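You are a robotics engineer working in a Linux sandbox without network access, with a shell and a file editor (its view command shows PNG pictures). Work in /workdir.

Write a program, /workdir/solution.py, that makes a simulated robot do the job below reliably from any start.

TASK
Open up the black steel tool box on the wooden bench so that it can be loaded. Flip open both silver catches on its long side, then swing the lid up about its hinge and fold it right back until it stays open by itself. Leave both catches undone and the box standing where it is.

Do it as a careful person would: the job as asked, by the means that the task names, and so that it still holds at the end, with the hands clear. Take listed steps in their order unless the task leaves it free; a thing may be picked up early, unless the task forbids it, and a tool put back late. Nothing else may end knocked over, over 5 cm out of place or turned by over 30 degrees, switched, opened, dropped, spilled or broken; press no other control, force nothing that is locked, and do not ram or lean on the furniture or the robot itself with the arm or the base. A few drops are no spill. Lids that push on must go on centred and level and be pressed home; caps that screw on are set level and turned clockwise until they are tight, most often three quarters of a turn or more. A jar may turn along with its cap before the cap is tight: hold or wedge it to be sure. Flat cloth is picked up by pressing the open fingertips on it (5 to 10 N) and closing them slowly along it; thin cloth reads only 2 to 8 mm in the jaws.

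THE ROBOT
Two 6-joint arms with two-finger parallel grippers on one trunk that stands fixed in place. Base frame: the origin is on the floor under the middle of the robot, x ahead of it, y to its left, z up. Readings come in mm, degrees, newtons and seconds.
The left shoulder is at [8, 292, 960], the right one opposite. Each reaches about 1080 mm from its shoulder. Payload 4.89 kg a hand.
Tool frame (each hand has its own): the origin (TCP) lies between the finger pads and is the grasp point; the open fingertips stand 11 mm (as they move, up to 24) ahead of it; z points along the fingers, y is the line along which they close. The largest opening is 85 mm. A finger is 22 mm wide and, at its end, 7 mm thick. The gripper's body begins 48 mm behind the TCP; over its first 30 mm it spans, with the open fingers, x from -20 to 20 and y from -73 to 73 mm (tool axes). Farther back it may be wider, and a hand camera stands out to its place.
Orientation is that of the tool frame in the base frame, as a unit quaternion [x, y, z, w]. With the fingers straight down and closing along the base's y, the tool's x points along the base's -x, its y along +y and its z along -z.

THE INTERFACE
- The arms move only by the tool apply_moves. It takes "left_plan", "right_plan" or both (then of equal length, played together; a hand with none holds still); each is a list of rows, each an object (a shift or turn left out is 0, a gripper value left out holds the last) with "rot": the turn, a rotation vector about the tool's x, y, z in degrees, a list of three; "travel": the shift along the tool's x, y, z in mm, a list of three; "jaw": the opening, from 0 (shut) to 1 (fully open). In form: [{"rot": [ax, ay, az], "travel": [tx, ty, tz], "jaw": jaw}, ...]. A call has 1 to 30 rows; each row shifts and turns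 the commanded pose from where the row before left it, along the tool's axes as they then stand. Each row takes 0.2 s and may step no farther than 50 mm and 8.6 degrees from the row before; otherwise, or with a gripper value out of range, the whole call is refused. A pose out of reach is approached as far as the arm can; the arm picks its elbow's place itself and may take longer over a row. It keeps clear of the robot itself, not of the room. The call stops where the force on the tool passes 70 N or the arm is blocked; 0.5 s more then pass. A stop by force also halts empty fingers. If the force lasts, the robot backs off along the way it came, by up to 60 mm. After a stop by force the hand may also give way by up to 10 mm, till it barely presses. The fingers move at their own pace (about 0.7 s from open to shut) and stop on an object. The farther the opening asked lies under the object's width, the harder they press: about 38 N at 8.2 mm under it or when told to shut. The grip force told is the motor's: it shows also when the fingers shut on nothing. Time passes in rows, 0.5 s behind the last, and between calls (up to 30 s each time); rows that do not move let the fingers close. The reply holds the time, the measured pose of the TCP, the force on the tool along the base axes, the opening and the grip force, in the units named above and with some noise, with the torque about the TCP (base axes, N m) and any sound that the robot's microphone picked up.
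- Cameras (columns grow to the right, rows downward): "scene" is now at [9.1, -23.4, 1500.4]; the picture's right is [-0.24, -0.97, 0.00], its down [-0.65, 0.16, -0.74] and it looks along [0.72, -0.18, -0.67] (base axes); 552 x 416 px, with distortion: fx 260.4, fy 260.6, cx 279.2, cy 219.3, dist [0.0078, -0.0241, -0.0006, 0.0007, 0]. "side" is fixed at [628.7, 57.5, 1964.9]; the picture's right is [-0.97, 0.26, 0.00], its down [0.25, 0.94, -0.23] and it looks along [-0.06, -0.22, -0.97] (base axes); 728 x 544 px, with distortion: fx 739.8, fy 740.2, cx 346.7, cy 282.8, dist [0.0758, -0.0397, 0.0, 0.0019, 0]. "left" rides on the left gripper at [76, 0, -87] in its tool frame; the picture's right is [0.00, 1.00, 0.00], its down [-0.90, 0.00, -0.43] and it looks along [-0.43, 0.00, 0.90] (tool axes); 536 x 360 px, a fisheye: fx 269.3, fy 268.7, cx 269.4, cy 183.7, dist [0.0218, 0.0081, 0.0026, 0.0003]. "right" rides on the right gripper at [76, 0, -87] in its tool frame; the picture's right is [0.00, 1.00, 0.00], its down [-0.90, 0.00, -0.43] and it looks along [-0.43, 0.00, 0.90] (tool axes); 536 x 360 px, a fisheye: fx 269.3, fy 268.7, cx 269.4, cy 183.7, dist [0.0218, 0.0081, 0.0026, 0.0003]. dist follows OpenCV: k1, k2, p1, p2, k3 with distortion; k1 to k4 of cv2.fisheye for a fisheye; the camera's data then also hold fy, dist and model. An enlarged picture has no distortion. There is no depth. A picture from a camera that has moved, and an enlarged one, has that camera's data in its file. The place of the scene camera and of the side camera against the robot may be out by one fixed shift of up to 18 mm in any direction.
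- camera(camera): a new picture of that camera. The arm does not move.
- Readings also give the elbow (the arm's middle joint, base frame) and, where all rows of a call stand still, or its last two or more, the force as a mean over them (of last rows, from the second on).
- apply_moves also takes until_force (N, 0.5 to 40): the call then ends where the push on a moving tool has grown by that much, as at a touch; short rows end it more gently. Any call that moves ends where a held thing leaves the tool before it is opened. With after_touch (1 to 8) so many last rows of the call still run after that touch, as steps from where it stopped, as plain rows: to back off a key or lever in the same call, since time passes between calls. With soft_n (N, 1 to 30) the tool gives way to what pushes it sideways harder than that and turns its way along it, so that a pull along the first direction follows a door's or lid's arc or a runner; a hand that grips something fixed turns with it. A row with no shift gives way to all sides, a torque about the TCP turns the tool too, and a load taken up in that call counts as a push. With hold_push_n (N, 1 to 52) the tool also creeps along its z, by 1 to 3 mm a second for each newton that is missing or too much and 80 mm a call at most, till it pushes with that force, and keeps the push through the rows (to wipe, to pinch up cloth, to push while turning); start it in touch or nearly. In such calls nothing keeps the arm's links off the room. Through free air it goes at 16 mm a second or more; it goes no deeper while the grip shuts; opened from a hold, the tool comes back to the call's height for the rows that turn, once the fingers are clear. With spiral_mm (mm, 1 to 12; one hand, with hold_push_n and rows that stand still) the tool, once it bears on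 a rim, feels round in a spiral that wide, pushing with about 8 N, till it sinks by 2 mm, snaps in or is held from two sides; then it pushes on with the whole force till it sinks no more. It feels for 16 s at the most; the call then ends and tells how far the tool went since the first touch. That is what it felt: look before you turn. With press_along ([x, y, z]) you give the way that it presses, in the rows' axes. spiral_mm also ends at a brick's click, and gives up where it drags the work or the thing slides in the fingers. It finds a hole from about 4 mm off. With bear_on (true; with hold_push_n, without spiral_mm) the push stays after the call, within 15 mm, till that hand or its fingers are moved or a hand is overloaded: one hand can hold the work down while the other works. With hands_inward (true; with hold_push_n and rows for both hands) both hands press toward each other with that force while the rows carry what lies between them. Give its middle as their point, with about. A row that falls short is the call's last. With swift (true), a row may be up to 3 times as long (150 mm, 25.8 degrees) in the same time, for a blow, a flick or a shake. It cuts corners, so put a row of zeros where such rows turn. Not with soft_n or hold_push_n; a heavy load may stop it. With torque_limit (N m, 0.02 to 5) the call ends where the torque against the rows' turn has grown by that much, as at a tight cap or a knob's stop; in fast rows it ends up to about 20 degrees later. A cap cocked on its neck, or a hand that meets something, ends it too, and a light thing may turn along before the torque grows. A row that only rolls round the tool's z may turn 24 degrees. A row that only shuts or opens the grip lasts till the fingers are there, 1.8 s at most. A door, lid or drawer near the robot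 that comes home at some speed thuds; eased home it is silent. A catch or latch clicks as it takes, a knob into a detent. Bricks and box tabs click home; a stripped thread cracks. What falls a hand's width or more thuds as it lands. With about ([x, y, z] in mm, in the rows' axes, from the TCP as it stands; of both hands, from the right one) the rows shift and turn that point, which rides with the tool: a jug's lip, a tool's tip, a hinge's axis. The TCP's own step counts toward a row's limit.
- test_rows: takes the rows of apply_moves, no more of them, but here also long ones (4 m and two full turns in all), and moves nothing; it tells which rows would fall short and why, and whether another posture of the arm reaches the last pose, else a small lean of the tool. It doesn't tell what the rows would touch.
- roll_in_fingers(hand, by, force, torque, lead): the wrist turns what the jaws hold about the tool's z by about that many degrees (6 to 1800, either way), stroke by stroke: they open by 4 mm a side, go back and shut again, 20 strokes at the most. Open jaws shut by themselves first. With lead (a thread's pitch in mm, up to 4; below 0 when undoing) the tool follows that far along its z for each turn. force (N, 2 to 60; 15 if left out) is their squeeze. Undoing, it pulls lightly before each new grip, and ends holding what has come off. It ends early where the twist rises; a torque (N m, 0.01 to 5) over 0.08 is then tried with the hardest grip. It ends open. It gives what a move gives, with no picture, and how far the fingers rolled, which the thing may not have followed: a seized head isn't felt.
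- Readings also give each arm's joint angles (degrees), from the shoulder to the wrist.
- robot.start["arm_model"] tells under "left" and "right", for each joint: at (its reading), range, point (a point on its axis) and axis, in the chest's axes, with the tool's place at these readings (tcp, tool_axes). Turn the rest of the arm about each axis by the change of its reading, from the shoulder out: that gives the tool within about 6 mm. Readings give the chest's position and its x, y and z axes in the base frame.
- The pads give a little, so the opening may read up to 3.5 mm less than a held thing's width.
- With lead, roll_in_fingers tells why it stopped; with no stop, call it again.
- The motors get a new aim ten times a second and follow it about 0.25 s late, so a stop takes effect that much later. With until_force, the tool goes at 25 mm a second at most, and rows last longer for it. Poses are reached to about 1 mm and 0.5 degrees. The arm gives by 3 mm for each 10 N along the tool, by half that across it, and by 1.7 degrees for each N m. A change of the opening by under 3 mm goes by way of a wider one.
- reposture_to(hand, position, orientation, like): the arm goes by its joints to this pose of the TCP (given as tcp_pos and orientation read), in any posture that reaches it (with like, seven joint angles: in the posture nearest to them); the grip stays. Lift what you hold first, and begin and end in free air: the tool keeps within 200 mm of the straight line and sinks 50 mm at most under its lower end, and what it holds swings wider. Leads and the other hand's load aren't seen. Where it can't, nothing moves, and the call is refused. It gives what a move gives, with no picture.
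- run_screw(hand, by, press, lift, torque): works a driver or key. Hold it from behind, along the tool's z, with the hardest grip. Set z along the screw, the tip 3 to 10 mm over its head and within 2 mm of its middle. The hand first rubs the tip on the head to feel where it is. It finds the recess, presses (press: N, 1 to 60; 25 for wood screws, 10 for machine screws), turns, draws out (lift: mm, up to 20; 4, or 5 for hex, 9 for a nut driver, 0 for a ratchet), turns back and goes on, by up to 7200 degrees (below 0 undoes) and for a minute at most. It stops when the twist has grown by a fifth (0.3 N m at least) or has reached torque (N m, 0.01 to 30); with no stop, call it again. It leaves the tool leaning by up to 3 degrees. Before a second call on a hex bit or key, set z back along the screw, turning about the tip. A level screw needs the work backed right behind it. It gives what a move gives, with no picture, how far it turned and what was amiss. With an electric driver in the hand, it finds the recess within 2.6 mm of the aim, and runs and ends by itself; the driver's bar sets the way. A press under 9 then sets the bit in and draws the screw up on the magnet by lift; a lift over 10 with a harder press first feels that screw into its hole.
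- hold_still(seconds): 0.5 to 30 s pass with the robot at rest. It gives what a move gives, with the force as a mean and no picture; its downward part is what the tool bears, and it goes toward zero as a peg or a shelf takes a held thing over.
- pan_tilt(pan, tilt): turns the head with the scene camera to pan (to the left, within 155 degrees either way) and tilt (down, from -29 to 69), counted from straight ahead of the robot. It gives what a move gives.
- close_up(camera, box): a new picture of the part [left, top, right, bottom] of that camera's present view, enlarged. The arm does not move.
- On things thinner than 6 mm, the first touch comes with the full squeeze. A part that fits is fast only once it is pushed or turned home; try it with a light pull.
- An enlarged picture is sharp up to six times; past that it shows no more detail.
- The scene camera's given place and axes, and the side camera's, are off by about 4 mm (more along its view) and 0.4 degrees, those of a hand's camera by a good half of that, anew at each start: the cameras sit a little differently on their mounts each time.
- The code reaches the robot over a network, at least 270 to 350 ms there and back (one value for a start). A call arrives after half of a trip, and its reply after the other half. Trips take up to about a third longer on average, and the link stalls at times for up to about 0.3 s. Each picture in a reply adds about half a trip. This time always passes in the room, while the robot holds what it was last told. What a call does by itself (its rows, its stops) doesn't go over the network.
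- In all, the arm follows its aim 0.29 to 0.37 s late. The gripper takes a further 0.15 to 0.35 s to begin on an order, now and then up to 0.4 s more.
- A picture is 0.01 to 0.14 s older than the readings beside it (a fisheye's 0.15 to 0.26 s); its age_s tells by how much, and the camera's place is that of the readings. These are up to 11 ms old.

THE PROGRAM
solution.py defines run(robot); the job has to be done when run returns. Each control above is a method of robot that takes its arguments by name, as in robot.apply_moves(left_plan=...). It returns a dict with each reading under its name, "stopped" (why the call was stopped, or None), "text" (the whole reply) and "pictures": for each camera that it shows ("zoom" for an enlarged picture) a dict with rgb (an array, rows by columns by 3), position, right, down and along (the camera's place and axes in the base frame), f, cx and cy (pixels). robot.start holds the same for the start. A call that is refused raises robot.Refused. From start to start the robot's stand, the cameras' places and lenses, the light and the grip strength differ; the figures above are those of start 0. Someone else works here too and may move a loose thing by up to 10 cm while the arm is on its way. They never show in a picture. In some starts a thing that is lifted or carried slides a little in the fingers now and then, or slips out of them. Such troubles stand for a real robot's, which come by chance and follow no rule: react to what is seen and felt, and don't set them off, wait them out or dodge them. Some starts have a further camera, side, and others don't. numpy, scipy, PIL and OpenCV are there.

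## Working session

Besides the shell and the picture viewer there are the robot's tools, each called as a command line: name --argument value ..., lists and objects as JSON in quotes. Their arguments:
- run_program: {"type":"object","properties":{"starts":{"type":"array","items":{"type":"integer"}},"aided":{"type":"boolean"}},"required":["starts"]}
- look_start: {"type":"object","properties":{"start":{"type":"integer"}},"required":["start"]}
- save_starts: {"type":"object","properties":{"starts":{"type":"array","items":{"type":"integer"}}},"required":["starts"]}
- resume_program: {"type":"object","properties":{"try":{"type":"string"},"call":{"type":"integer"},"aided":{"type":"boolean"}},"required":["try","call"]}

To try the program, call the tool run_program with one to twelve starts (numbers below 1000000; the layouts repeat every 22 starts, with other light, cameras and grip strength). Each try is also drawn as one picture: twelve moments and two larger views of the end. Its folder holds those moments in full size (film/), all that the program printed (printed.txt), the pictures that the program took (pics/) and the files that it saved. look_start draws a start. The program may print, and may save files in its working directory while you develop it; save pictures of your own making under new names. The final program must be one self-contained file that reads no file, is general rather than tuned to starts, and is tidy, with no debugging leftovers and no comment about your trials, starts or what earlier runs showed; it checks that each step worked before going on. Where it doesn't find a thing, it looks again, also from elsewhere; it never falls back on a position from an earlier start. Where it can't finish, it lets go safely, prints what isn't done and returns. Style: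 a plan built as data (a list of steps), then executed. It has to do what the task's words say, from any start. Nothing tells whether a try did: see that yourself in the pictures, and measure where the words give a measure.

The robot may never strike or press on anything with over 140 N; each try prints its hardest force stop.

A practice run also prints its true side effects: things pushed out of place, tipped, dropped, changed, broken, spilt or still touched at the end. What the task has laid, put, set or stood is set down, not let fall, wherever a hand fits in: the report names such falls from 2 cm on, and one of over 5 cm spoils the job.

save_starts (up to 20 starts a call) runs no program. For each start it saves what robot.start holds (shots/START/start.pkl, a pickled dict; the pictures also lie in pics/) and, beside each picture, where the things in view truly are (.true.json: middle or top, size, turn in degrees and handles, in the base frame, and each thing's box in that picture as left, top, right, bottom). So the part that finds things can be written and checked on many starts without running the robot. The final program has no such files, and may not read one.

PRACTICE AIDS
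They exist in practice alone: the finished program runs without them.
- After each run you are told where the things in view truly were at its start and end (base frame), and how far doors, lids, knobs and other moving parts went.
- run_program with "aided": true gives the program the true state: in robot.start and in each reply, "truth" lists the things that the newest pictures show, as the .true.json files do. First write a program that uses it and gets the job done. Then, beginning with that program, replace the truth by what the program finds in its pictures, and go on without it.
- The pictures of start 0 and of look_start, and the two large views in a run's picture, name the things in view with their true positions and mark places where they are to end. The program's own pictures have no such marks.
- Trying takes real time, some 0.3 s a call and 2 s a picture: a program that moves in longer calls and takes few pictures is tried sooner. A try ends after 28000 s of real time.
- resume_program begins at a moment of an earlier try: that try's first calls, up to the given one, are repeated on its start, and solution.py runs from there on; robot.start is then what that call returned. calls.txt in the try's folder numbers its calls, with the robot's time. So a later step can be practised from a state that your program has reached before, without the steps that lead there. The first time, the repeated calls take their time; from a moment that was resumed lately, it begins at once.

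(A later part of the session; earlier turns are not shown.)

run_program --starts '[2,3,4,5,6,7,8,9,10,11,13,23]' --aided true

```text
start 2: the program ran to its end; ended at 99 s after 42 calls; force stops 0; side effects: none; picture: runs/009_start2/film.png
truly, at the start (base frame, mm): left tool box catch middle [590.0, 110.0, 973.0], turned to 0.2 degrees (shut 0.0, open 100.0); right tool box catch middle [590.0, -110.0, 973.0], turned to 0.2 degrees (shut 0.0, open 100.0); tool box lid middle [698.0, 0.0, 1009.0], turned to -0.0 degrees (shut 0.0, open 105.0)
truly, at the end (base frame, mm): left tool box catch middle [566.0, 110.0, 933.0], turned to 96.1 degrees (shut 0.0, open 100.0); right tool box catch middle [566.0, -110.0, 933.0], turned to 95.6 degrees (shut 0.0, open 100.0); tool box lid middle [864.0, 0.0, 1064.0], turned to 105.0 degrees (shut 0.0, open 105.0); tool box middle [697.0, 0.0, 911.0], turned -90.0 degrees
truly, parts that move: left tool box catch turns from 0 (shut) to 100 (open) degrees: 0.2 at the start, 0.1 to 96.1 on the way, 96.1 at the end; right tool box catch turns from 0 (shut) to 100 (open) degrees: 0.2 at the start, 0.1 to 95.6 on the way, 95.6 at the end; tool box lid turns from 0 (shut) to 105 (open) degrees: -0 at the start, -0 to 105 on the way, 105 at the end; parts scale tare button slides from 0 (shut) to 2 (open) mm: -0 at the start, -0 to -0 on the way, -0 at the end; degreaser spray trigger turns from 0 (shut) to 20 (open) degrees: -0 at the start, -0 to -0 on the way, -0 at the end
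roterr [-0.12 -0.26 -0.1 ]
    liphover {'left ': (95.7, [596.0, 110.0, 942.0]), 'right': (95.2, [596.0, -110.0, 942.0]), 'tool ': (-0.0, [802.0, 0.0, 973.0])}
near t 55.2 err [-0.6  0.3  0.3] F [0.5, -0.1, 0.1] gap 21.5 q [ 29  34   0 128 239  94  97] []
      roterr [-0.15 -0.33 -0.03]
    lipnear {'left ': (95.7, [596.0, 110.0, 942.0]), 'right': (95.2, [596.0, -110.0, 942.0]), 'tool ': (-0.0, [802.0, 0.0, 973.0])}
near t 57.6 err [-0.2  0.   0.5] F [0.4, 0.0, 0.1] gap 21.5 q [ 28  35   0 125 238  92  96] []
      roterr [-0.15 -0.33 -0.03]
touch x t 60.7 err [-5.6 -0.4  0.4] F [-1.7, 0.0, -0.5] gap 21.5 q [ 27  35   0 124 237  92  96] ['stopped in row 11 (right hand): the force on the tool changed by as mu']
      roterr [-0.15 -0.33 -0.03]
  dx 0.8986259275268367
back t 62.2 err [0.3 0.1 0.6] F [-0.1, -0.5, -0.3] gap 21.5 q [ 27  35   0 125 237  92  96] []
      roterr [-0.15 -0.33 -0.03]
touch z t 65.3 err [ 0.2 -0.5 10.3] F [0.3, -0.8, 0.7] gap 22.0 q [ 27  36   0 125 239  92  96] ['stopped in row 11 (right hand): the force on the tool changed by as mu']
      roterr [-0.14 -0.44 -0.14]
  dz 0.6716899470474118
 t 66.5 err [-0.  -0.6  0.1] F [-0.6, -0.2, 0.2] gap 21.7 q [ 27  35   0 125 238  92  96] []
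      roterr [-0.23 -0.28 -0.06]
cage t 68.2 err [-0.5 -0.5 -0.5] F [0.5, -0.1, -0.1] gap 9.8 q [ 27  35   0 125 237  92  96] []
      roterr [-0.15 -0.33 -0.03]
  base [0.0, 0.4, -0.5]
lift t 73.6 err [-0.  -0.3 -0.9] F [-0.6, 0.3, -2.9] gap 10.0 q [ 26  22   0 123 216  89  99] []
      roterr [ 0.17  0.01 -0.01]
  load [0.4, -0.8, -2.1]
    lifted {'left ': (95.8, [596.0, 110.0, 942.0]), 'right': (95.4, [596.0, -110.0, 942.0]), 'tool ': (15.7, [802.0, 0.0, 973.0])}
swing t 82.8 err [ 0.8 -1.2  0. ] F [-0.1, 0.3, 0.4] gap 9.5 q [ 14  32   0  50 105  70 104] []
      roterr [ 0.1  -0.34  0.09]
lean t 89.0 err [ 0.1 -0.3 -0.3] F [-0.2, 0.3, -0.5] gap 27.8 q [ 14  36   0  55 129  74 102] []
      roterr [-0.12 -0.09 -0.1 ]
off t 91.3 err [-0.8 -0.6 -0.6] F [-0.8, 0.1, -0.8] gap 27.8 q [ 15  31   0  55 125  74 102] []
      roterr [-0.12 -0.09 -0.1 ]
    off {'left ': (96.1, [596.0, 110.0, 942.0]), 'right': (95.6, [596.0, -110.0, 942.0]), 'tool ': (105.0, [802.0, 0.0, 973.0])}
survey t 97.7 err [ 0.1 -0.1 -0.3] F [0.1, -0.5, -0.1] gap 0.1 q [ 44  -2   0  93 122 117  37] []
      roterr [ 0.11 -0.24  0.04]
    final {'left ': (96.1, [596.0, 110.0, 942.0]), 'right': (95.6, [596.0, -110.0, 942.0]), 'tool ': (105.0, [802.0, 0.0, 973.0])}
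every row is in reach

start 3: the program ran to its end; ended at 96 s after 42 calls; force stops 0; side effects: none; picture: runs/009_start3/film.png
truly, at the start (base frame, mm): left tool box catch middle [640.0, 60.0, 973.0], turned to 0.2 degrees (shut 0.0, open 100.0); right tool box catch middle [640.0, -160.0, 973.0], turned to 0.2 degrees (shut 0.0, open 100.0); tool box lid middle [748.0, -50.0, 1009.0], turned to -0.0 degrees (shut 0.0, open 105.0)
truly, at the end (base frame, mm): left tool box catch middle [616.0, 60.0, 934.0], turned to 93.7 degrees (shut 0.0, open 100.0); right tool box catch middle [616.0, -160.0, 935.0], turned to 92.7 degrees (shut 0.0, open 100.0); tool box lid middle [914.0, -50.0, 1064.0], turned to 105.0 degrees (shut 0.0, open 105.0); tool box middle [747.0, -50.0, 911.0], turned -90.0 degrees
truly, parts that move: left tool box catch turns from 0 (shut) to 100 (open) degrees: 0.2 at the start, 0.2 to 93.7 on the way, 93.7 at the end; right tool box catch turns from 0 (shut) to 100 (open) degrees: 0.2 at the start, 0.1 to 92.7 on the way, 92.7 at the end; tool box lid turns from 0 (shut) to 105 (open) degrees: -0 at the start, -0 to 105 on the way, 105 at the end; parts scale tare button slides from 0 (shut) to 2 (open) mm: -0 at the start, -0 to -0 on the way, -0 at the end; degreaser spray trigger turns from 0 (shut) to 20 (open) degrees: -0 at the start, -0 to -0 on the way, -0 at the end
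]
      roterr [-0.   -0.23 -0.09]
    liphover {'left ': (93.3, [646.0, 60.0, 942.0]), 'right': (92.3, [646.0, -160.0, 942.0]), 'tool ': (-0.0, [852.0, -50.0, 973.0])}
near t 53.3 err [-0.9 -0.7  2.8] F [0.3, 0.1, -0.1] gap 21.6 q [ 19  34   0 128 239  84  94] []
      roterr [-0.   -0.23 -0.09]
    lipnear {'left ': (93.3, [646.0, 60.0, 942.0]), 'right': (92.3, [646.0, -160.0, 942.0]), 'tool ': (-0.0, [852.0, -50.0, 973.0])}
near t 55.6 err [-0.2 -1.1  1.5] F [0.0, -0.4, 0.0] gap 21.6 q [ 18  35   0 125 237  83  94] []
      roterr [-0.   -0.23 -0.09]
touch x t 58.5 err [-5.8 -0.5  0.2] F [-2.3, 0.2, -0.7] gap 21.6 q [ 18  35   0 124 236  82  94] ['stopped in row 11 (right hand): the force on the tool changed by as mu']
      roterr [-0.   -0.23 -0.09]
  dx 0.710722022306868
back t 60.0 err [0.5 0.  0.4] F [1.4, 0.5, 0.4] gap 21.6 q [ 18  35   0 124 237  82  94] []
      roterr [-0.   -0.23 -0.09]
touch z t 62.9 err [ 0.3 -0.2 10.4] F [0.9, 0.1, 0.7] gap 22.0 q [ 18  36   0 124 238  82  94] ['stopped in row 11 (right hand): the force on the tool changed by as mu']
      roterr [-0.   -0.23 -0.09]
  dz 0.8202047333612654
 t 64.0 err [0.2 0.  0.2] F [0.1, -0.2, -0.5] gap 21.3 q [ 18  36   0 124 237  82  94] []
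      roterr [-0.   -0.23 -0.09]
cage t 65.7 err [-0.2 -0.1  0.1] F [0.0, -0.6, -0.3] gap 9.6 q [ 18  35   0 124 237  82  94] []
      roterr [-0.   -0.23 -0.09]
  base [0.2, 0.2, 0.4]
lift t 70.9 err [ 0.4 -0.6 -0.2] F [-0.5, 1.9, -3.6] gap 9.6 q [ 17  23   0 122 215  81  96] []
      roterr [-0.02 -0.03  0.16]
  load [-0.6, 1.1, -1.8]
    lifted {'left ': (93.5, [646.0, 60.0, 942.0]), 'right': (92.5, [646.0, -160.0, 942.0]), 'tool ': (16.0, [852.0, -50.0, 973.0])}
swing t 80.0 err [ 0.7 -1.1 -0.9] F [0.4, 0.0, 0.3] gap 9.6 q [  9  38   0  41  99  68 100] []
      roterr [ 0.12 -0.15 -0.04]
lean t 86.1 err [ 0.2 -0.6  0.1] F [0.5, -0.7, 0.3] gap 28.1 q [  9  40   0  47 124  70  98] []
      roterr [ 0.06  0.11 -0.17]
off t 88.4 err [ 0.9 -0.3 -0. ] F [-0.7, -0.2, 0.5] gap 28.1 q [ 10  35   0  48 120  71  99] []
      roterr [ 0.06  0.11 -0.17]
    off {'left ': (93.7, [646.0, 60.0, 942.0]), 'right': (92.7, [646.0, -160.0, 942.0]), 'tool ': (105.0, [852.0, -50.0, 973.0])}
survey t 94.7 err [ 0.8 -1.  -0.7] F [0.0, 0.7, 0.0] gap 0.1 q [ 35  -4   0  95 126 112  29] []
      roterr [ 0.29 -0.24 -0.14]
    final {'left ': (93.7, [646.0, 60.0, 942.0]), 'right': (92.7, [646.0, -160.0, 942.0]), 'tool ': (105.0, [852.0, -50.0, 973.0])}
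every row is in reach

start 4: the program ran to its end; ended at 98 s after 42 calls; force stops 0; side effects: none; picture: runs/009_start4/film.png
truly, at the start (base frame, mm): left tool box catch middle [590.0, 160.0, 973.0], turned to 0.2 degrees (shut 0.0, open 100.0); right tool box catch middle [590.0, -60.0, 973.0], turned to 0.2 degrees (shut 0.0, open 100.0); tool box lid middle [698.0, 50.0, 1009.0], turned to -0.0 degrees (shut 0.0, open 105.0)
truly, at the end (base frame, mm): left tool box catch middle [567.0, 160.0, 935.0], turned to 92.5 degrees (shut 0.0, open 100.0); right tool box catch middle [566.0, -60.0, 935.0], turned to 93.2 degrees (shut 0.0, open 100.0); tool box lid middle [864.0, 50.0, 1064.0], turned to 105.0 degrees (shut 0.0, open 105.0); tool box middle [698.0, 50.0, 911.0], turned -90.0 degrees
truly, parts that move: left tool box catch turns from 0 (shut) to 100 (open) degrees: 0.2 at the start, 0.1 to 92.5 on the way, 92.5 at the end; right tool box catch turns from 0 (shut) to 100 (open) degrees: 0.2 at the start, 0.2 to 93.2 on the way, 93.2 at the end; tool box lid turns from 0 (shut) to 105 (open) degrees: -0 at the start, -0 to 105 on the way, 105 at the end; parts scale tare button slides from 0 (shut) to 2 (open) mm: -0 at the start, -0 to -0 on the way, -0 at the end

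      roterr [ 0.2  -0.11  0.02]
    liphover {'left ': (92.1, [597.0, 160.0, 942.0]), 'right': (92.8, [596.0, -60.0, 942.0]), 'tool ': (-0.0, [803.0, 50.0, 973.0])}
near t 55.0 err [-1.3  0.7  0.5] F [0.0, 0.3, 0.6] gap 21.7 q [ 22  32   0 134 243  86  95] []
      roterr [ 0.2  -0.11  0.02]
    lipnear {'left ': (92.1, [597.0, 160.0, 942.0]), 'right': (92.8, [596.0, -60.0, 942.0]), 'tool ': (-0.0, [803.0, 50.0, 973.0])}
near t 57.4 err [-0.3  0.5  1.4] F [-0.7, 0.3, 0.4] gap 21.7 q [ 21  32   0 131 241  85  95] []
      roterr [ 0.26 -0.16  0.17]
touch x t 60.3 err [-6.3  0.6  1.2] F [-1.0, 0.0, -0.8] gap 21.7 q [ 20  33   0 130 240  85  95] ['stopped in row 11 (left hand): the force on the tool changed by as muc']
      roterr [ 0.26 -0.16  0.17]
  dx 0.22281811708683108
back t 61.9 err [-0.2 -0.4  1.1] F [-0.5, 0.0, 0.2] gap 21.7 q [ 20  33   0 130 240  85  95] []
      roterr [ 0.26 -0.16  0.17]
touch z t 65.0 err [ 0.4 -0.5 10.6] F [1.2, 0.7, 1.2] gap 21.7 q [ 20  34   0 130 242  85  95] ['stopped in row 11 (left hand): the force on the tool changed by as muc']
      roterr [ 0.26 -0.16  0.17]
  dz 1.068719519675028
 t 66.2 err [ 0.5 -0.5 -1.1] F [0.2, 0.0, 0.2] gap 21.7 q [ 20  34   0 130 241  85  95] []
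      roterr [ 0.26 -0.16  0.17]
cage t 67.9 err [-0.1  0.2 -1.3] F [-0.3, 0.4, -0.2] gap 9.3 q [ 20  33   0 130 241  85  95] []
      roterr [-0.34 -0.16  0.02]
  base [0.5, 0.0, 0.2]
lift t 73.3 err [-0.7  0.4 -1.5] F [0.3, 0.1, -2.7] gap 9.3 q [ 19  19   0 128 218  83  97] []
      roterr [ 0.24 -0.03  0.01]
  load [-0.2, -0.4, -2.8]
    lifted {'left ': (92.3, [597.0, 160.0, 942.0]), 'right': (93.0, [596.0, -60.0, 942.0]), 'tool ': (15.5, [803.0, 50.0, 973.0])}
swing t 82.5 err [-0.1  0.8 -0.3] F [1.1, -0.3, 0.4] gap 9.3 q [ 10  29   0  54 105  68 100] []
      roterr [-0.27 -0.14  0.01]
lean t 88.7 err [-0.2  0.7 -0.9] F [-0.4, -0.6, 0.9] gap 27.3 q [ 10  32   0  60 130  71  99] []
      roterr [-0.26 -0.08  0.15]
off t 91.0 err [ 0.1  0.2 -0.9] F [0.0, -0.4, 0.1] gap 27.3 q [ 10  28   0  60 125  71  99] []
      roterr [-0.26 -0.08  0.15]
    off {'left ': (92.5, [597.0, 160.0, 942.0]), 'right': (93.2, [596.0, -60.0, 942.0]), 'tool ': (105.0, [803.0, 50.0, 973.0])}
survey t 97.5 err [ 0.5  1.1 -1.7] F [0.0, 0.5, 0.3] gap 0.0 q [ 39  -8   0  99 124 114  32] []
      roterr [ 0.04  0.01 -0.11]
    final {'left ': (92.5, [597.0, 160.0, 942.0]), 'right': (93.2, [596.0, -60.0, 942.0]), 'tool ': (105.0, [803.0, 50.0, 973.0])}
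every row is in reach

start 5: the program ran to its end; ended at 103 s after 42 calls; force stops 0; side effects: none; picture: runs/009_start5/film.png
truly, at the start (base frame, mm): left tool box catch middle [590.0, 110.0, 973.0], turned to 0.2 degrees (shut 0.0, open 100.0); right tool box catch middle [590.0, -110.0, 973.0], turned to 0.2 degrees (shut 0.0, open 100.0); tool box lid middle [698.0, 0.0, 1009.0], turned to -0.0 degrees (shut 0.0, open 105.0)
truly, at the end (base frame, mm): left tool box catch middle [567.0, 110.0, 934.0], turned to 95.0 degrees (shut 0.0, open 100.0); right tool box catch middle [567.0, -110.0, 933.0], turned to 96.0 degrees (shut 0.0, open 100.0); tool box lid middle [864.0, 0.0, 1064.0], turned to 105.0 degrees (shut 0.0, open 105.0); tool box middle [698.0, 0.0, 911.0], turned -90.0 degrees
truly, parts that move: left tool box catch turns from 0 (shut) to 100 (open) degrees: 0.2 at the start, 0.2 to 95 on the way, 95 at the end; right tool box catch turns from 0 (shut) to 100 (open) degrees: 0.2 at the start, 0.1 to 96 on the way, 96 at the end; tool box lid turns from 0 (shut) to 105 (open) degrees: -0 at the start, -0 to 105 on the way, 105 at the end; parts scale tare button slides from 0 (shut) to 2 (open) mm: -0 at the start, -0 to -0 on the way, -0 at the end; degreaser spray trigger turns from 0 (shut) to 20 (open) degrees: -0 at the start, -0 to -0 on the way, -0 at the end
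oterr [ 0.07 -0.16  0.19]
    liphover {'left ': (94.7, [597.0, 110.0, 942.0]), 'right': (95.7, [596.0, -110.0, 942.0]), 'tool ': (-0.0, [803.0, 0.0, 973.0])}
near t 57.9 err [-1.1  0.6  1.9] F [-0.1, -0.7, 0.4] gap 21.4 q [ 29  34   0 128 239  93  97] []
      roterr [ 0.07 -0.16  0.19]
    lipnear {'left ': (94.7, [597.0, 110.0, 942.0]), 'right': (95.7, [596.0, -110.0, 942.0]), 'tool ': (-0.0, [803.0, 0.0, 973.0])}
near t 60.6 err [-0.7 -0.1  0.3] F [-0.2, -0.4, 0.7] gap 21.4 q [ 28  35   0 125 238  92  96] []
      roterr [ 0.07 -0.16  0.19]
touch x t 63.9 err [-6.1 -0.5 -0.1] F [-1.4, 0.8, 0.1] gap 21.4 q [ 27  35   0 124 237  91  96] ['stopped in row 12 (right hand): the force on the tool changed by as mu']
      roterr [ 0.07 -0.16  0.19]
  dx 0.3865298327468736
back t 65.5 err [-0.1  0.6 -0. ] F [0.1, -0.5, 0.2] gap 21.4 q [ 27  35   0 125 237  91  96] []
      roterr [ 0.07 -0.16  0.19]
touch z t 68.8 err [-0.3  0.9 10.3] F [-0.1, 0.7, 2.0] gap 22.0 q [ 27  36   0 125 238  91  96] ['stopped in row 12 (right hand): the force on the tool changed by as mu']
      roterr [ 0.16 -0.32  0.11]
  dz 0.6231751607336946
 t 70.0 err [-0.3  0.8 -1.1] F [0.4, 0.7, 0.7] gap 21.6 q [ 27  36   0 125 238  91  96] []
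      roterr [ 0.07 -0.16  0.19]
cage t 71.9 err [-1.4  0.8 -0.4] F [0.3, -0.6, 0.4] gap 9.7 q [ 27  35   0 125 237  91  96] []
      roterr [ 0.07 -0.16  0.19]
  base [-0.3, 0.3, -0.4]
lift t 77.4 err [-0.6  0.1 -0.6] F [1.0, -0.3, -2.1] gap 10.6 q [ 26  22   0 123 216  89  99] []
      roterr [-0.01  0.21 -0.09]
  load [-0.1, 0.3, -2.4]
    lifted {'left ': (94.8, [597.0, 110.0, 942.0]), 'right': (95.8, [596.0, -110.0, 942.0]), 'tool ': (15.7, [803.0, 0.0, 973.0])}
swing t 86.9 err [ 0.4 -1.6  0.5] F [0.9, 1.2, -0.6] gap 10.0 q [ 14  32   0  49 104  70 104] []
      roterr [ 0.06 -0.2  -0.22]
lean t 93.1 err [-0.1  0.1  0.1] F [-0.1, 0.5, -0.3] gap 28.0 q [ 14  36   0  54 129  73 102] []
      roterr [-0.01 -0.01 -0.13]
off t 95.5 err [-0.6 -0.9  0.2] F [1.2, -0.8, -0.9] gap 28.0 q [ 14  31   0  55 124  74 103] []
      roterr [-0.01 -0.01 -0.13]
    off {'left ': (95.0, [597.0, 110.0, 942.0]), 'right': (96.0, [596.0, -110.0, 942.0]), 'tool ': (105.0, [803.0, 0.0, 973.0])}
survey t 102.2 err [ 0.1 -0.7 -0.6] F [0.3, 0.2, 0.0] gap 0.0 q [ 44  -2   0  93 122 117  37] []
      roterr [ 0.04 -0.24 -0.11]
    final {'left ': (95.0, [597.0, 110.0, 942.0]), 'right': (96.0, [596.0, -110.0, 942.0]), 'tool ': (105.0, [803.0, 0.0, 973.0])}
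every row is in reach

start 6: the program ran to its end; ended at 98 s after 42 calls; force stops 0; side effects: none; picture: runs/009_start6/film.png
truly, at the start (base frame, mm): left tool box catch middle [640.0, 60.0, 973.0], turned to 0.2 degrees (shut 0.0, open 100.0); right tool box catch middle [640.0, -160.0, 973.0], turned to 0.2 degrees (shut 0.0, open 100.0); tool box lid middle [748.0, -50.0, 1009.0], turned to -0.0 degrees (shut 0.0, open 105.0)
truly, at the end (base frame, mm): left tool box catch middle [616.0, 60.0, 934.0], turned to 95.4 degrees (shut 0.0, open 100.0); right tool box catch middle [616.0, -160.0, 934.0], turned to 95.2 degrees (shut 0.0, open 100.0); tool box lid middle [914.0, -50.0, 1064.0], turned to 105.0 degrees (shut 0.0, open 105.0); tool box middle [747.0, -50.0, 911.0], turned -90.0 degrees
truly, parts that move: left tool box catch turns from 0 (shut) to 100 (open) degrees: 0.2 at the start, 0.2 to 95.4 on the way, 95.4 at the end; right tool box catch turns from 0 (shut) to 100 (open) degrees: 0.2 at the start, 0 to 95.2 on the way, 95.2 at the end; tool box lid turns from 0 (shut) to 105 (open) degrees: -0 at the start, -0 to 105 on the way, 105 at the end; parts scale tare button slides from 0 (shut) to 2 (open) mm: -0 at the start, -0 to -0 on the way, -0 at the end; degreaser spray trigger turns from 0 (shut) to 20 (open) degrees: -0 at the start, -0 to -0 on the way, -0 at the end
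-0.1   0.04  0.1 ]
    liphover {'left ': (95.0, [646.0, 60.0, 942.0]), 'right': (94.9, [646.0, -160.0, 942.0]), 'tool ': (-0.0, [852.0, -50.0, 973.0])}
near t 54.4 err [ 0.3 -0.9  1.2] F [0.0, 0.4, -0.6] gap 21.7 q [ 19  34   0 128 238  83  94] []
      roterr [-0.15 -0.03  0.04]
    lipnear {'left ': (95.0, [646.0, 60.0, 942.0]), 'right': (94.9, [646.0, -160.0, 942.0]), 'tool ': (-0.0, [852.0, -50.0, 973.0])}
near t 56.9 err [ 0.3 -0.3  1.4] F [0.2, -0.8, -0.5] gap 21.7 q [ 18  35   0 125 237  83  94] []
      roterr [-0.15 -0.03  0.04]
touch x t 60.0 err [-5.7  0.1  0.4] F [-1.5, 0.1, -0.5] gap 21.7 q [ 18  35   0 124 236  82  94] ['stopped in row 12 (right hand): the force on the tool changed by as mu']
      roterr [-0.15 -0.03  0.04]
  dx 0.8228181170868538
back t 61.6 err [-0.4  0.6  0.3] F [0.0, -0.6, -0.3] gap 21.7 q [ 18  35   0 124 236  82  94] []
      roterr [-0.15 -0.03  0.04]
touch z t 64.8 err [-0.3  0.3 10.3] F [0.6, 0.2, 0.6] gap 22.0 q [ 18  36   0 124 238  82  94] ['stopped in row 11 (right hand): the force on the tool changed by as mu']
      roterr [-0.15 -0.03  0.04]
  dz 0.7687195196750736
 t 66.0 err [-0.3  0.4  0.1] F [0.1, 0.3, -0.2] gap 21.6 q [ 18  36   0 124 237  82  94] []
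      roterr [-0.15 -0.03  0.04]
cage t 67.7 err [-0.   0.1 -0.4] F [0.3, -0.3, -0.6] gap 9.7 q [ 18  35   0 124 236  82  94] []
      roterr [-0.15 -0.03  0.04]
  base [0.6, 0.6, -0.5]
lift t 73.1 err [-0.5 -0.2 -0.8] F [-0.1, -0.1, -2.6] gap 10.2 q [ 17  23   0 122 216  81  96] []
      roterr [ 0.18 -0.1  -0.13]
  load [-0.5, 0.9, -2.6]
    lifted {'left ': (95.2, [646.0, 60.0, 942.0]), 'right': (95.0, [646.0, -160.0, 942.0]), 'tool ': (15.7, [852.0, -50.0, 973.0])}
swing t 82.4 err [ 0.2 -0.4 -0.6] F [1.4, -0.8, -0.6] gap 9.6 q [  9  37   0  41 100  68 100] []
      roterr [ 0.43 -0.17  0.09]
lean t 88.5 err [ 0.3 -0.2 -0.6] F [0.8, 0.9, -0.6] gap 27.8 q [  9  40   0  47 124  70  98] []
      roterr [ 0.02  0.08 -0.02]
off t 90.9 err [ 0.1 -0.2 -0.5] F [-0.6, -0.5, 0.9] gap 27.8 q [ 10  35   0  48 120  71  98] []
      roterr [ 0.02  0.08 -0.02]
    off {'left ': (95.4, [646.0, 60.0, 942.0]), 'right': (95.2, [646.0, -160.0, 942.0]), 'tool ': (105.0, [852.0, -50.0, 973.0])}
survey t 97.4 err [ 0.4  0.2 -1.1] F [-0.6, -1.0, 0.2] gap 0.0 q [ 35  -3   0  95 126 112  29] []
      roterr [ 0.15 -0.13 -0.07]
    final {'left ': (95.4, [646.0, 60.0, 942.0]), 'right': (95.2, [646.0, -160.0, 942.0]), 'tool ': (105.0, [852.0, -50.0, 973.0])}
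every row is in reach

start 7: the program ran to its end; ended at 99 s after 42 calls; force stops 0; side effects: none; picture: runs/009_start7/film.png
truly, at the start (base frame, mm): left tool box catch middle [590.0, 160.0, 973.0], turned to 0.2 degrees (shut 0.0, open 100.0); right tool box catch middle [590.0, -60.0, 973.0], turned to 0.2 degrees (shut 0.0, open 100.0); tool box lid middle [698.0, 50.0, 1009.0], turned to -0.0 degrees (shut 0.0, open 105.0)
truly, at the end (base frame, mm): left tool box catch middle [566.0, 160.0, 934.0], turned to 95.2 degrees (shut 0.0, open 100.0); right tool box catch middle [566.0, -60.0, 933.0], turned to 96.2 degrees (shut 0.0, open 100.0); tool box lid middle [864.0, 50.0, 1064.0], turned to 105.0 degrees (shut 0.0, open 105.0); tool box middle [697.0, 50.0, 911.0], turned -90.0 degrees
truly, parts that move: left tool box catch turns from 0 (shut) to 100 (open) degrees: 0.2 at the start, 0.1 to 95.2 on the way, 95.2 at the end; right tool box catch turns from 0 (shut) to 100 (open) degrees: 0.2 at the start, 0.2 to 96.2 on the way, 96.2 at the end; tool box lid turns from 0 (shut) to 105 (open) degrees: -0 at the start, -0 to 105 on the way, 105 at the end; parts scale tare button slides from 0 (shut) to 2 (open) mm: -0 at the start, -0 to -0 on the way, -0 at the end; degreaser spray trigger turns from 0 (shut) to 20 (open) degrees: -0 at the start, -0 to -0 on the way, -0 at the end
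     roterr [ 0.1   0.04 -0.1 ]
    liphover {'left ': (94.8, [596.0, 160.0, 942.0]), 'right': (95.8, [596.0, -60.0, 942.0]), 'tool ': (-0.0, [802.0, 50.0, 973.0])}
near t 54.9 err [-2.7 -0.1 -0.6] F [0.5, 0.0, -0.1] gap 22.1 q [ 22  32   0 134 243  86  95] []
      roterr [ 0.11  0.15 -0.22]
    lipnear {'left ': (94.8, [596.0, 160.0, 942.0]), 'right': (95.8, [596.0, -60.0, 942.0]), 'tool ': (-0.0, [802.0, 50.0, 973.0])}
near t 57.4 err [-1.3  0.6  0.1] F [0.0, 0.1, -0.4] gap 22.1 q [ 20  32   0 132 241  85  95] []
      roterr [ 0.11  0.15 -0.22]
touch x t 60.5 err [-5.8  0.5 -0.3] F [-1.7, -0.3, -1.7] gap 21.6 q [ 20  33   0 130 240  84  95] ['stopped in row 11 (left hand): the force on the tool changed by as muc']
      roterr [ 0.1   0.04 -0.1 ]
  dx 0.7712024962066835
back t 62.1 err [ 0.2  0.1 -0.3] F [-0.2, -0.6, -0.7] gap 21.9 q [ 20  33   0 131 240  84  95] []
      roterr [ 0.1   0.04 -0.1 ]
touch z t 65.1 err [-0.   1.  10.2] F [0.7, -0.3, 1.5] gap 21.9 q [ 20  34   0 131 242  84  95] ['stopped in row 11 (left hand): the force on the tool changed by as muc']
      roterr [ 0.2   0.01 -0.23]
  dz 0.8627786649302607
 t 66.4 err [-0.   0.1  0.5] F [0.0, 0.2, 0.2] gap 21.9 q [ 20  33   0 131 241  85  95] []
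      roterr [ 0.11  0.15 -0.22]
cage t 68.2 err [ 0.3 -0.2  0. ] F [0.7, 0.4, -0.2] gap 9.5 q [ 20  33   0 130 240  84  95] []
      roterr [ 0.1   0.04 -0.1 ]
  base [-0.2, -0.1, 1.2]
lift t 73.6 err [-0.1 -0.5 -0.9] F [-0.1, -1.4, -2.7] gap 10.6 q [ 20  19   0 128 218  84  97] []
      roterr [ 0.1  -0.22  0.15]
  load [0.1, -0.5, -2.4]
    lifted {'left ': (95.0, [596.0, 160.0, 942.0]), 'right': (96.0, [596.0, -60.0, 942.0]), 'tool ': (15.7, [802.0, 50.0, 973.0])}
swing t 83.0 err [0.5 0.9 0.4] F [0.8, 0.2, -0.5] gap 10.0 q [ 10  29   0  54 104  68 100] []
      roterr [-0.17 -0.1  -0.15]
lean t 89.2 err [-0.2  1.  -1. ] F [1.0, 0.2, 0.1] gap 28.0 q [ 10  32   0  60 130  71  99] []
      roterr [-0.06 -0.12  0.05]
off t 91.5 err [-0.7  1.2  0.4] F [-0.7, -0.1, 0.5] gap 28.0 q [ 10  27   0  60 125  71  99] []
      roterr [-0.06 -0.12  0.05]
    off {'left ': (95.2, [596.0, 160.0, 942.0]), 'right': (96.2, [596.0, -60.0, 942.0]), 'tool ': (105.0, [802.0, 50.0, 973.0])}
survey t 98.0 err [0.3 0.9 0. ] F [0.3, 0.4, 0.4] gap 0.0 q [ 39  -8   0  99 124 114  32] []
      roterr [-0.32 -0.24 -0.12]
    final {'left ': (95.2, [596.0, 160.0, 942.0]), 'right': (96.2, [596.0, -60.0, 942.0]), 'tool ': (105.0, [802.0, 50.0, 973.0])}
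every row is in reach

start 8: the program ran to its end; ended at 103 s after 42 calls; force stops 0; side effects: none; picture: runs/009_start8/film.png
truly, at the start (base frame, mm): left tool box catch middle [590.0, 110.0, 973.0], turned to 0.2 degrees (shut 0.0, open 100.0); right tool box catch middle [590.0, -110.0, 973.0], turned to 0.2 degrees (shut 0.0, open 100.0); tool box lid middle [698.0, 0.0, 1009.0], turned to -0.0 degrees (shut 0.0, open 105.0)
truly, at the end (base frame, mm): left tool box catch middle [566.0, 110.0, 934.0], turned to 94.4 degrees (shut 0.0, open 100.0); right tool box catch middle [567.0, -110.0, 933.0], turned to 96.1 degrees (shut 0.0, open 100.0); tool box lid middle [864.0, 0.0, 1064.0], turned to 105.0 degrees (shut 0.0, open 105.0); tool box middle [697.0, 0.0, 911.0], turned -90.0 degrees
truly, parts that move: left tool box catch turns from 0 (shut) to 100 (open) degrees: 0.2 at the start, 0.1 to 94.4 on the way, 94.4 at the end; right tool box catch turns from 0 (shut) to 100 (open) degrees: 0.2 at the start, 0.2 to 96.1 on the way, 96.1 at the end; tool box lid turns from 0 (shut) to 105 (open) degrees: -0 at the start, -0 to 105 on the way, 105 at the end; parts scale tare button slides from 0 (shut) to 2 (open) mm: -0 at the start, -0 to -0 on the way, -0 at the end; degreaser spray trigger turns from 0 (shut) to 20 (open) degrees: -0 at the start, -0 to -0 on the way, -0 at the end
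      roterr [-0.3  -0.04  0.13]
    liphover {'left ': (94.0, [596.0, 110.0, 942.0]), 'right': (95.7, [596.0, -110.0, 942.0]), 'tool ': (-0.0, [802.0, 0.0, 973.0])}
near t 57.0 err [ 0.2 -0.1  1.6] F [0.1, 0.0, -0.4] gap 21.4 q [ 29  34   0 128 239  93  97] []
      roterr [-0.3  -0.04  0.13]
    lipnear {'left ': (94.0, [596.0, 110.0, 942.0]), 'right': (95.7, [596.0, -110.0, 942.0]), 'tool ': (-0.0, [802.0, 0.0, 973.0])}
near t 59.6 err [0.2 0.4 1.5] F [-0.7, 0.3, 0.3] gap 21.4 q [ 28  34   0 125 237  92  97] []
      roterr [-0.3  -0.04  0.13]
touch x t 62.8 err [-5.5  0.1  1.1] F [-0.6, -0.6, -0.8] gap 21.4 q [ 27  35   0 124 237  92  97] ['stopped in row 11 (left hand): the force on the tool changed by as muc']
      roterr [-0.3  -0.04  0.13]
  dx 0.9865298327468963
back t 64.5 err [ 0.2 -0.1  1. ] F [-0.3, 0.4, 0.8] gap 21.4 q [ 27  35   0 125 237  92  97] []
      roterr [-0.3  -0.04  0.13]
touch z t 67.7 err [ 0.2 -0.4 10.4] F [-0.2, -0.6, 0.8] gap 21.7 q [ 27  36   0 125 238  92  97] ['stopped in row 12 (left hand): the force on the tool changed by as muc']
      roterr [-0.25 -0.11  0.19]
  dz 0.7231751607337173
 t 69.0 err [-0.1 -0.5 -0.2] F [-0.3, 0.3, 0.1] gap 21.6 q [ 27  35   0 125 238  92  97] []
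      roterr [-0.3  -0.04  0.13]
cage t 70.9 err [ 0.7 -0.1  0.2] F [0.2, 0.1, 0.3] gap 9.8 q [ 27  35   0 124 237  92  97] []
      roterr [-0.3  -0.04  0.13]
  base [-0.2, -0.2, 0.4]
lift t 76.5 err [-0.  -0.1 -1.1] F [-0.6, 0.0, -2.4] gap 9.9 q [ 26  22   0 123 216  90  99] []
      roterr [0.09 0.07 0.08]
  load [-0.4, -0.4, -2.4]
    lifted {'left ': (94.2, [596.0, 110.0, 942.0]), 'right': (95.9, [596.0, -110.0, 942.0]), 'tool ': (15.7, [802.0, 0.0, 973.0])}
swing t 86.2 err [ 0.3  0.8 -0.2] F [0.1, 0.1, 0.3] gap 9.6 q [ 14  32   0  50 105  70 104] []
      roterr [-0.11 -0.12  0.12]
lean t 92.5 err [-0.1  0.   0. ] F [-0.1, 0.5, -0.1] gap 27.9 q [ 14  36   0  55 129  73 102] []
      roterr [ 0.05 -0.2   0.02]
off t 95.1 err [-0.1  0.6 -0. ] F [-0.1, 1.2, -0.5] gap 27.9 q [ 15  31   0  55 125  74 102] []
      roterr [ 0.05 -0.2   0.02]
    off {'left ': (94.4, [596.0, 110.0, 942.0]), 'right': (96.1, [596.0, -110.0, 942.0]), 'tool ': (105.0, [802.0, 0.0, 973.0])}
survey t 101.7 err [ 0.4  0.4 -0.8] F [0.4, 0.1, 0.4] gap 0.0 q [ 44  -2   0  93 122 117  37] []
      roterr [-0.25 -0.24  0.03]
    final {'left ': (94.4, [596.0, 110.0, 942.0]), 'right': (96.1, [596.0, -110.0, 942.0]), 'tool ': (105.0, [802.0, 0.0, 973.0])}
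every row is in reach

start 9: the program ran to its end; ended at 99 s after 42 calls; force stops 0; side effects: none; picture: runs/009_start9/film.png
truly, at the start (base frame, mm): left tool box catch middle [590.0, 160.0, 973.0], turned to 0.2 degrees (shut 0.0, open 100.0); right tool box catch middle [590.0, -60.0, 973.0], turned to 0.2 degrees (shut 0.0, open 100.0); tool box lid middle [698.0, 50.0, 1009.0], turned to -0.0 degrees (shut 0.0, open 105.0)
truly, at the end (base frame, mm): left tool box catch middle [566.0, 160.0, 933.0], turned to 96.9 degrees (shut 0.0, open 100.0); right tool box catch middle [566.0, -60.0, 933.0], turned to 96.1 degrees (shut 0.0, open 100.0); tool box lid middle [864.0, 50.0, 1064.0], turned to 105.0 degrees (shut 0.0, open 105.0); tool box middle [697.0, 50.0, 911.0], turned -90.0 degrees
truly, parts that move: left tool box catch turns from 0 (shut) to 100 (open) degrees: 0.2 at the start, 0 to 96.9 on the way, 96.9 at the end; right tool box catch turns from 0 (shut) to 100 (open) degrees: 0.2 at the start, 0.1 to 96.1 on the way, 96.1 at the end; tool box lid turns from 0 (shut) to 105 (open) degrees: -0 at the start, -0 to 105 on the way, 105 at the end; parts scale tare button slides from 0 (shut) to 2 (open) mm: -0 at the start, -0 to -0 on the way, -0 at the end; degreaser spray trigger turns from 0 (shut) to 20 (open) degrees: -0 at the start, -0 to -0 on the way, -0 at the end
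[]
      roterr [-0.29 -0.23  0.08]
    liphover {'left ': (96.5, [596.0, 160.0, 942.0]), 'right': (95.8, [596.0, -60.0, 942.0]), 'tool ': (-0.0, [802.0, 50.0, 973.0])}
near t 55.1 err [-0.4 -1.8  1.4] F [-0.4, -0.3, 0.1] gap 22.2 q [ 22  32   0 133 243  87  95] []
      roterr [-0.13 -0.31  0.11]
    lipnear {'left ': (96.5, [596.0, 160.0, 942.0]), 'right': (95.8, [596.0, -60.0, 942.0]), 'tool ': (-0.0, [802.0, 50.0, 973.0])}
near t 57.6 err [ 0.5 -0.2  0.2] F [-0.3, 0.1, -0.6] gap 22.2 q [ 21  33   0 131 242  85  95] []
      roterr [-0.17 -0.25  0.18]
touch x t 60.8 err [-5.7 -0.5  0.8] F [-0.7, 0.5, 0.0] gap 21.7 q [ 20  33   0 130 241  85  95] ['stopped in row 12 (left hand): the force on the tool changed by as muc']
      roterr [-0.13 -0.31  0.11]
  dx 0.883298590986783
back t 62.4 err [-0.1 -0.4  0.8] F [-0.3, 1.1, -0.2] gap 22.0 q [ 20  33   0 130 241  85  95] []
      roterr [-0.17 -0.25  0.18]
touch z t 65.5 err [ 0.3 -0.4 10.2] F [-0.8, -0.7, 0.2] gap 22.0 q [ 20  34   0 130 242  85  95] ['stopped in row 11 (left hand): the force on the tool changed by as muc']
      roterr [-0.13 -0.31  0.11]
  dz 0.9112934512439779
 t 66.7 err [ 0.2 -0.2 -0.9] F [0.1, -0.5, -0.8] gap 22.0 q [ 20  34   0 130 242  85  95] []
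      roterr [-0.17 -0.25  0.18]
cage t 68.5 err [-0.5 -0.5 -0.6] F [0.0, 0.5, -0.2] gap 9.7 q [ 20  33   0 130 241  85  95] []
      roterr [-0.13 -0.31  0.11]
  base [-0.6, -0.9, -0.3]
lift t 73.9 err [-0.9  0.6 -0.9] F [0.2, 1.2, -3.2] gap 10.5 q [ 19  19   0 129 218  83  97] []
      roterr [0.12 0.01 0.  ]
  load [0.7, -0.7, -3.4]
    lifted {'left ': (96.7, [596.0, 160.0, 942.0]), 'right': (95.9, [596.0, -60.0, 942.0]), 'tool ': (15.6, [802.0, 50.0, 973.0])}
swing t 83.3 err [ 0.5  0.7 -0.5] F [0.2, 0.2, 0.3] gap 9.8 q [ 10  29   0  55 105  68 100] []
      roterr [-0.12 -0.31  0.07]
lean t 89.5 err [ 0.3 -0.1 -0.7] F [0.0, 0.1, 0.0] gap 28.5 q [ 10  32   0  60 129  71  99] []
      roterr [0.16 0.02 0.26]
off t 91.9 err [-0.4  0.7 -0.8] F [-0.1, -0.1, 0.5] gap 28.5 q [ 10  27   0  60 125  71  99] []
      roterr [0.16 0.02 0.26]
    off {'left ': (96.9, [596.0, 160.0, 942.0]), 'right': (96.1, [596.0, -60.0, 942.0]), 'tool ': (105.0, [802.0, 50.0, 973.0])}
survey t 98.4 err [-0.6 -0.5 -1.3] F [0.8, 0.4, -0.5] gap 0.0 q [ 40  -8   0  99 124 114  33] []
      roterr [-0.08 -0.35  0.22]
    final {'left ': (96.9, [596.0, 160.0, 942.0]), 'right': (96.1, [596.0, -60.0, 942.0]), 'tool ': (105.0, [802.0, 50.0, 973.0])}
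every row is in reach

start 10: the program ran to its end; ended at 100 s after 42 calls; force stops 0; side effects: none; picture: runs/009_start10/film.png
truly, at the start (base frame, mm): left tool box catch middle [590.0, 110.0, 973.0], turned to 0.2 degrees (shut 0.0, open 100.0); right tool box catch middle [590.0, -110.0, 973.0], turned to 0.2 degrees (shut 0.0, open 100.0); tool box lid middle [698.0, 0.0, 1009.0], turned to -0.0 degrees (shut 0.0, open 105.0)
truly, at the end (base frame, mm): left tool box catch middle [566.0, 110.0, 934.0], turned to 94.4 degrees (shut 0.0, open 100.0); right tool box catch middle [566.0, -110.0, 933.0], turned to 96.3 degrees (shut 0.0, open 100.0); tool box lid middle [864.0, 0.0, 1064.0], turned to 105.0 degrees (shut 0.0, open 105.0); tool box middle [697.0, 0.0, 911.0], turned -90.0 degrees
truly, parts that move: left tool box catch turns from 0 (shut) to 100 (open) degrees: 0.2 at the start, 0.1 to 94.4 on the way, 94.4 at the end; right tool box catch turns from 0 (shut) to 100 (open) degrees: 0.2 at the start, 0.2 to 96.3 on the way, 96.3 at the end; tool box lid turns from 0 (shut) to 105 (open) degrees: -0 at the start, -0 to 105 on the way, 105 at the end; parts scale tare button slides from 0 (shut) to 2 (open) mm: -0 at the start, -0 to -0 on the way, -0 at the end; degreaser spray trigger turns from 0 (shut) to 20 (open) degrees: -0 at the start, -0 to -0 on the way, -0 at the end
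terr [-0.2  -0.36  0.07]
    liphover {'left ': (94.1, [596.0, 110.0, 942.0]), 'right': (96.0, [596.0, -110.0, 942.0]), 'tool ': (-0.0, [802.0, 0.0, 973.0])}
near t 55.8 err [-1.1  0.1 -0.4] F [0.4, -0.1, 0.0] gap 21.5 q [ 29  34   0 128 239  93  97] []
      roterr [-0.12 -0.2  -0.01]
    lipnear {'left ': (94.1, [596.0, 110.0, 942.0]), 'right': (96.0, [596.0, -110.0, 942.0]), 'tool ': (-0.0, [802.0, 0.0, 973.0])}
near t 58.4 err [-0.  -0.1  1. ] F [-0.3, 0.2, -0.1] gap 21.5 q [ 28  35   0 125 238  92  96] []
      roterr [-0.12 -0.2  -0.01]
touch x t 61.6 err [-5.7 -0.6  0.3] F [-1.8, 0.2, -0.4] gap 21.5 q [ 27  35   0 124 237  92  96] ['stopped in row 12 (left hand): the force on the tool changed by as muc']
      roterr [-0.2  -0.36  0.07]
  dx 0.7986259275268139
back t 63.2 err [-0.  -1.   0.4] F [-0.1, 0.3, 0.7] gap 21.5 q [ 27  35   0 125 237  92  96] []
      roterr [-0.2  -0.36  0.07]
touch z t 66.3 err [-0.1 -0.1 10.2] F [0.8, -1.1, 1.1] gap 22.2 q [ 27  36   0 125 239  92  96] ['stopped in row 11 (left hand): the force on the tool changed by as muc']
      roterr [-0.2  -0.36  0.07]
  dz 0.5716899470473891
 t 67.5 err [-0.2 -0.1 -0.3] F [0.1, -0.3, 0.1] gap 21.5 q [ 27  36   0 125 238  92  96] []
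      roterr [-0.12 -0.2  -0.01]
cage t 69.3 err [ 0.2  0.3 -0.9] F [0.1, 0.3, 0.7] gap 9.4 q [ 27  35   0 125 238  92  96] []
      roterr [-0.2  -0.36  0.07]
  base [-0.8, -0.3, 0.7]
lift t 74.8 err [ 0.9 -0.2 -0.3] F [0.7, -1.1, -3.1] gap 10.1 q [ 26  22   0 123 216  89  99] []
      roterr [-0.01  0.03 -0.09]
  load [0.4, -0.6, -2.2]
    lifted {'left ': (94.2, [596.0, 110.0, 942.0]), 'right': (96.1, [596.0, -110.0, 942.0]), 'tool ': (15.9, [802.0, 0.0, 973.0])}
swing t 84.1 err [ 0.4 -0.1 -1.4] F [0.8, 0.4, -0.2] gap 9.5 q [ 14  32   0  50 105  70 104] []
      roterr [-0.01 -0.24 -0.01]
lean t 90.3 err [ 0.8  0.1 -0.1] F [0.1, 0.0, -0.6] gap 27.6 q [ 14  36   0  54 129  73 102] []
      roterr [ 0.06 -0.05 -0.02]
off t 92.7 err [-0.2 -0.5 -0.3] F [-0.8, -0.3, -0.4] gap 27.6 q [ 15  31   0  55 124  74 103] []
      roterr [ 0.06 -0.05 -0.02]
    off {'left ': (94.4, [596.0, 110.0, 942.0]), 'right': (96.3, [596.0, -110.0, 942.0]), 'tool ': (105.0, [802.0, 0.0, 973.0])}
survey t 99.2 err [ 0.7  0.3 -1.1] F [-0.7, -0.1, -0.2] gap 0.0 q [ 44  -2   0  93 122 117  37] []
      roterr [-0.08 -0.24  0.22]
    final {'left ': (94.4, [596.0, 110.0, 942.0]), 'right': (96.3, [596.0, -110.0, 942.0]), 'tool ': (105.0, [802.0, 0.0, 973.0])}
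every row is in reach

start 11: the program ran to its end; ended at 100 s after 42 calls; force stops 0; side effects: none; picture: runs/009_start11/film.png
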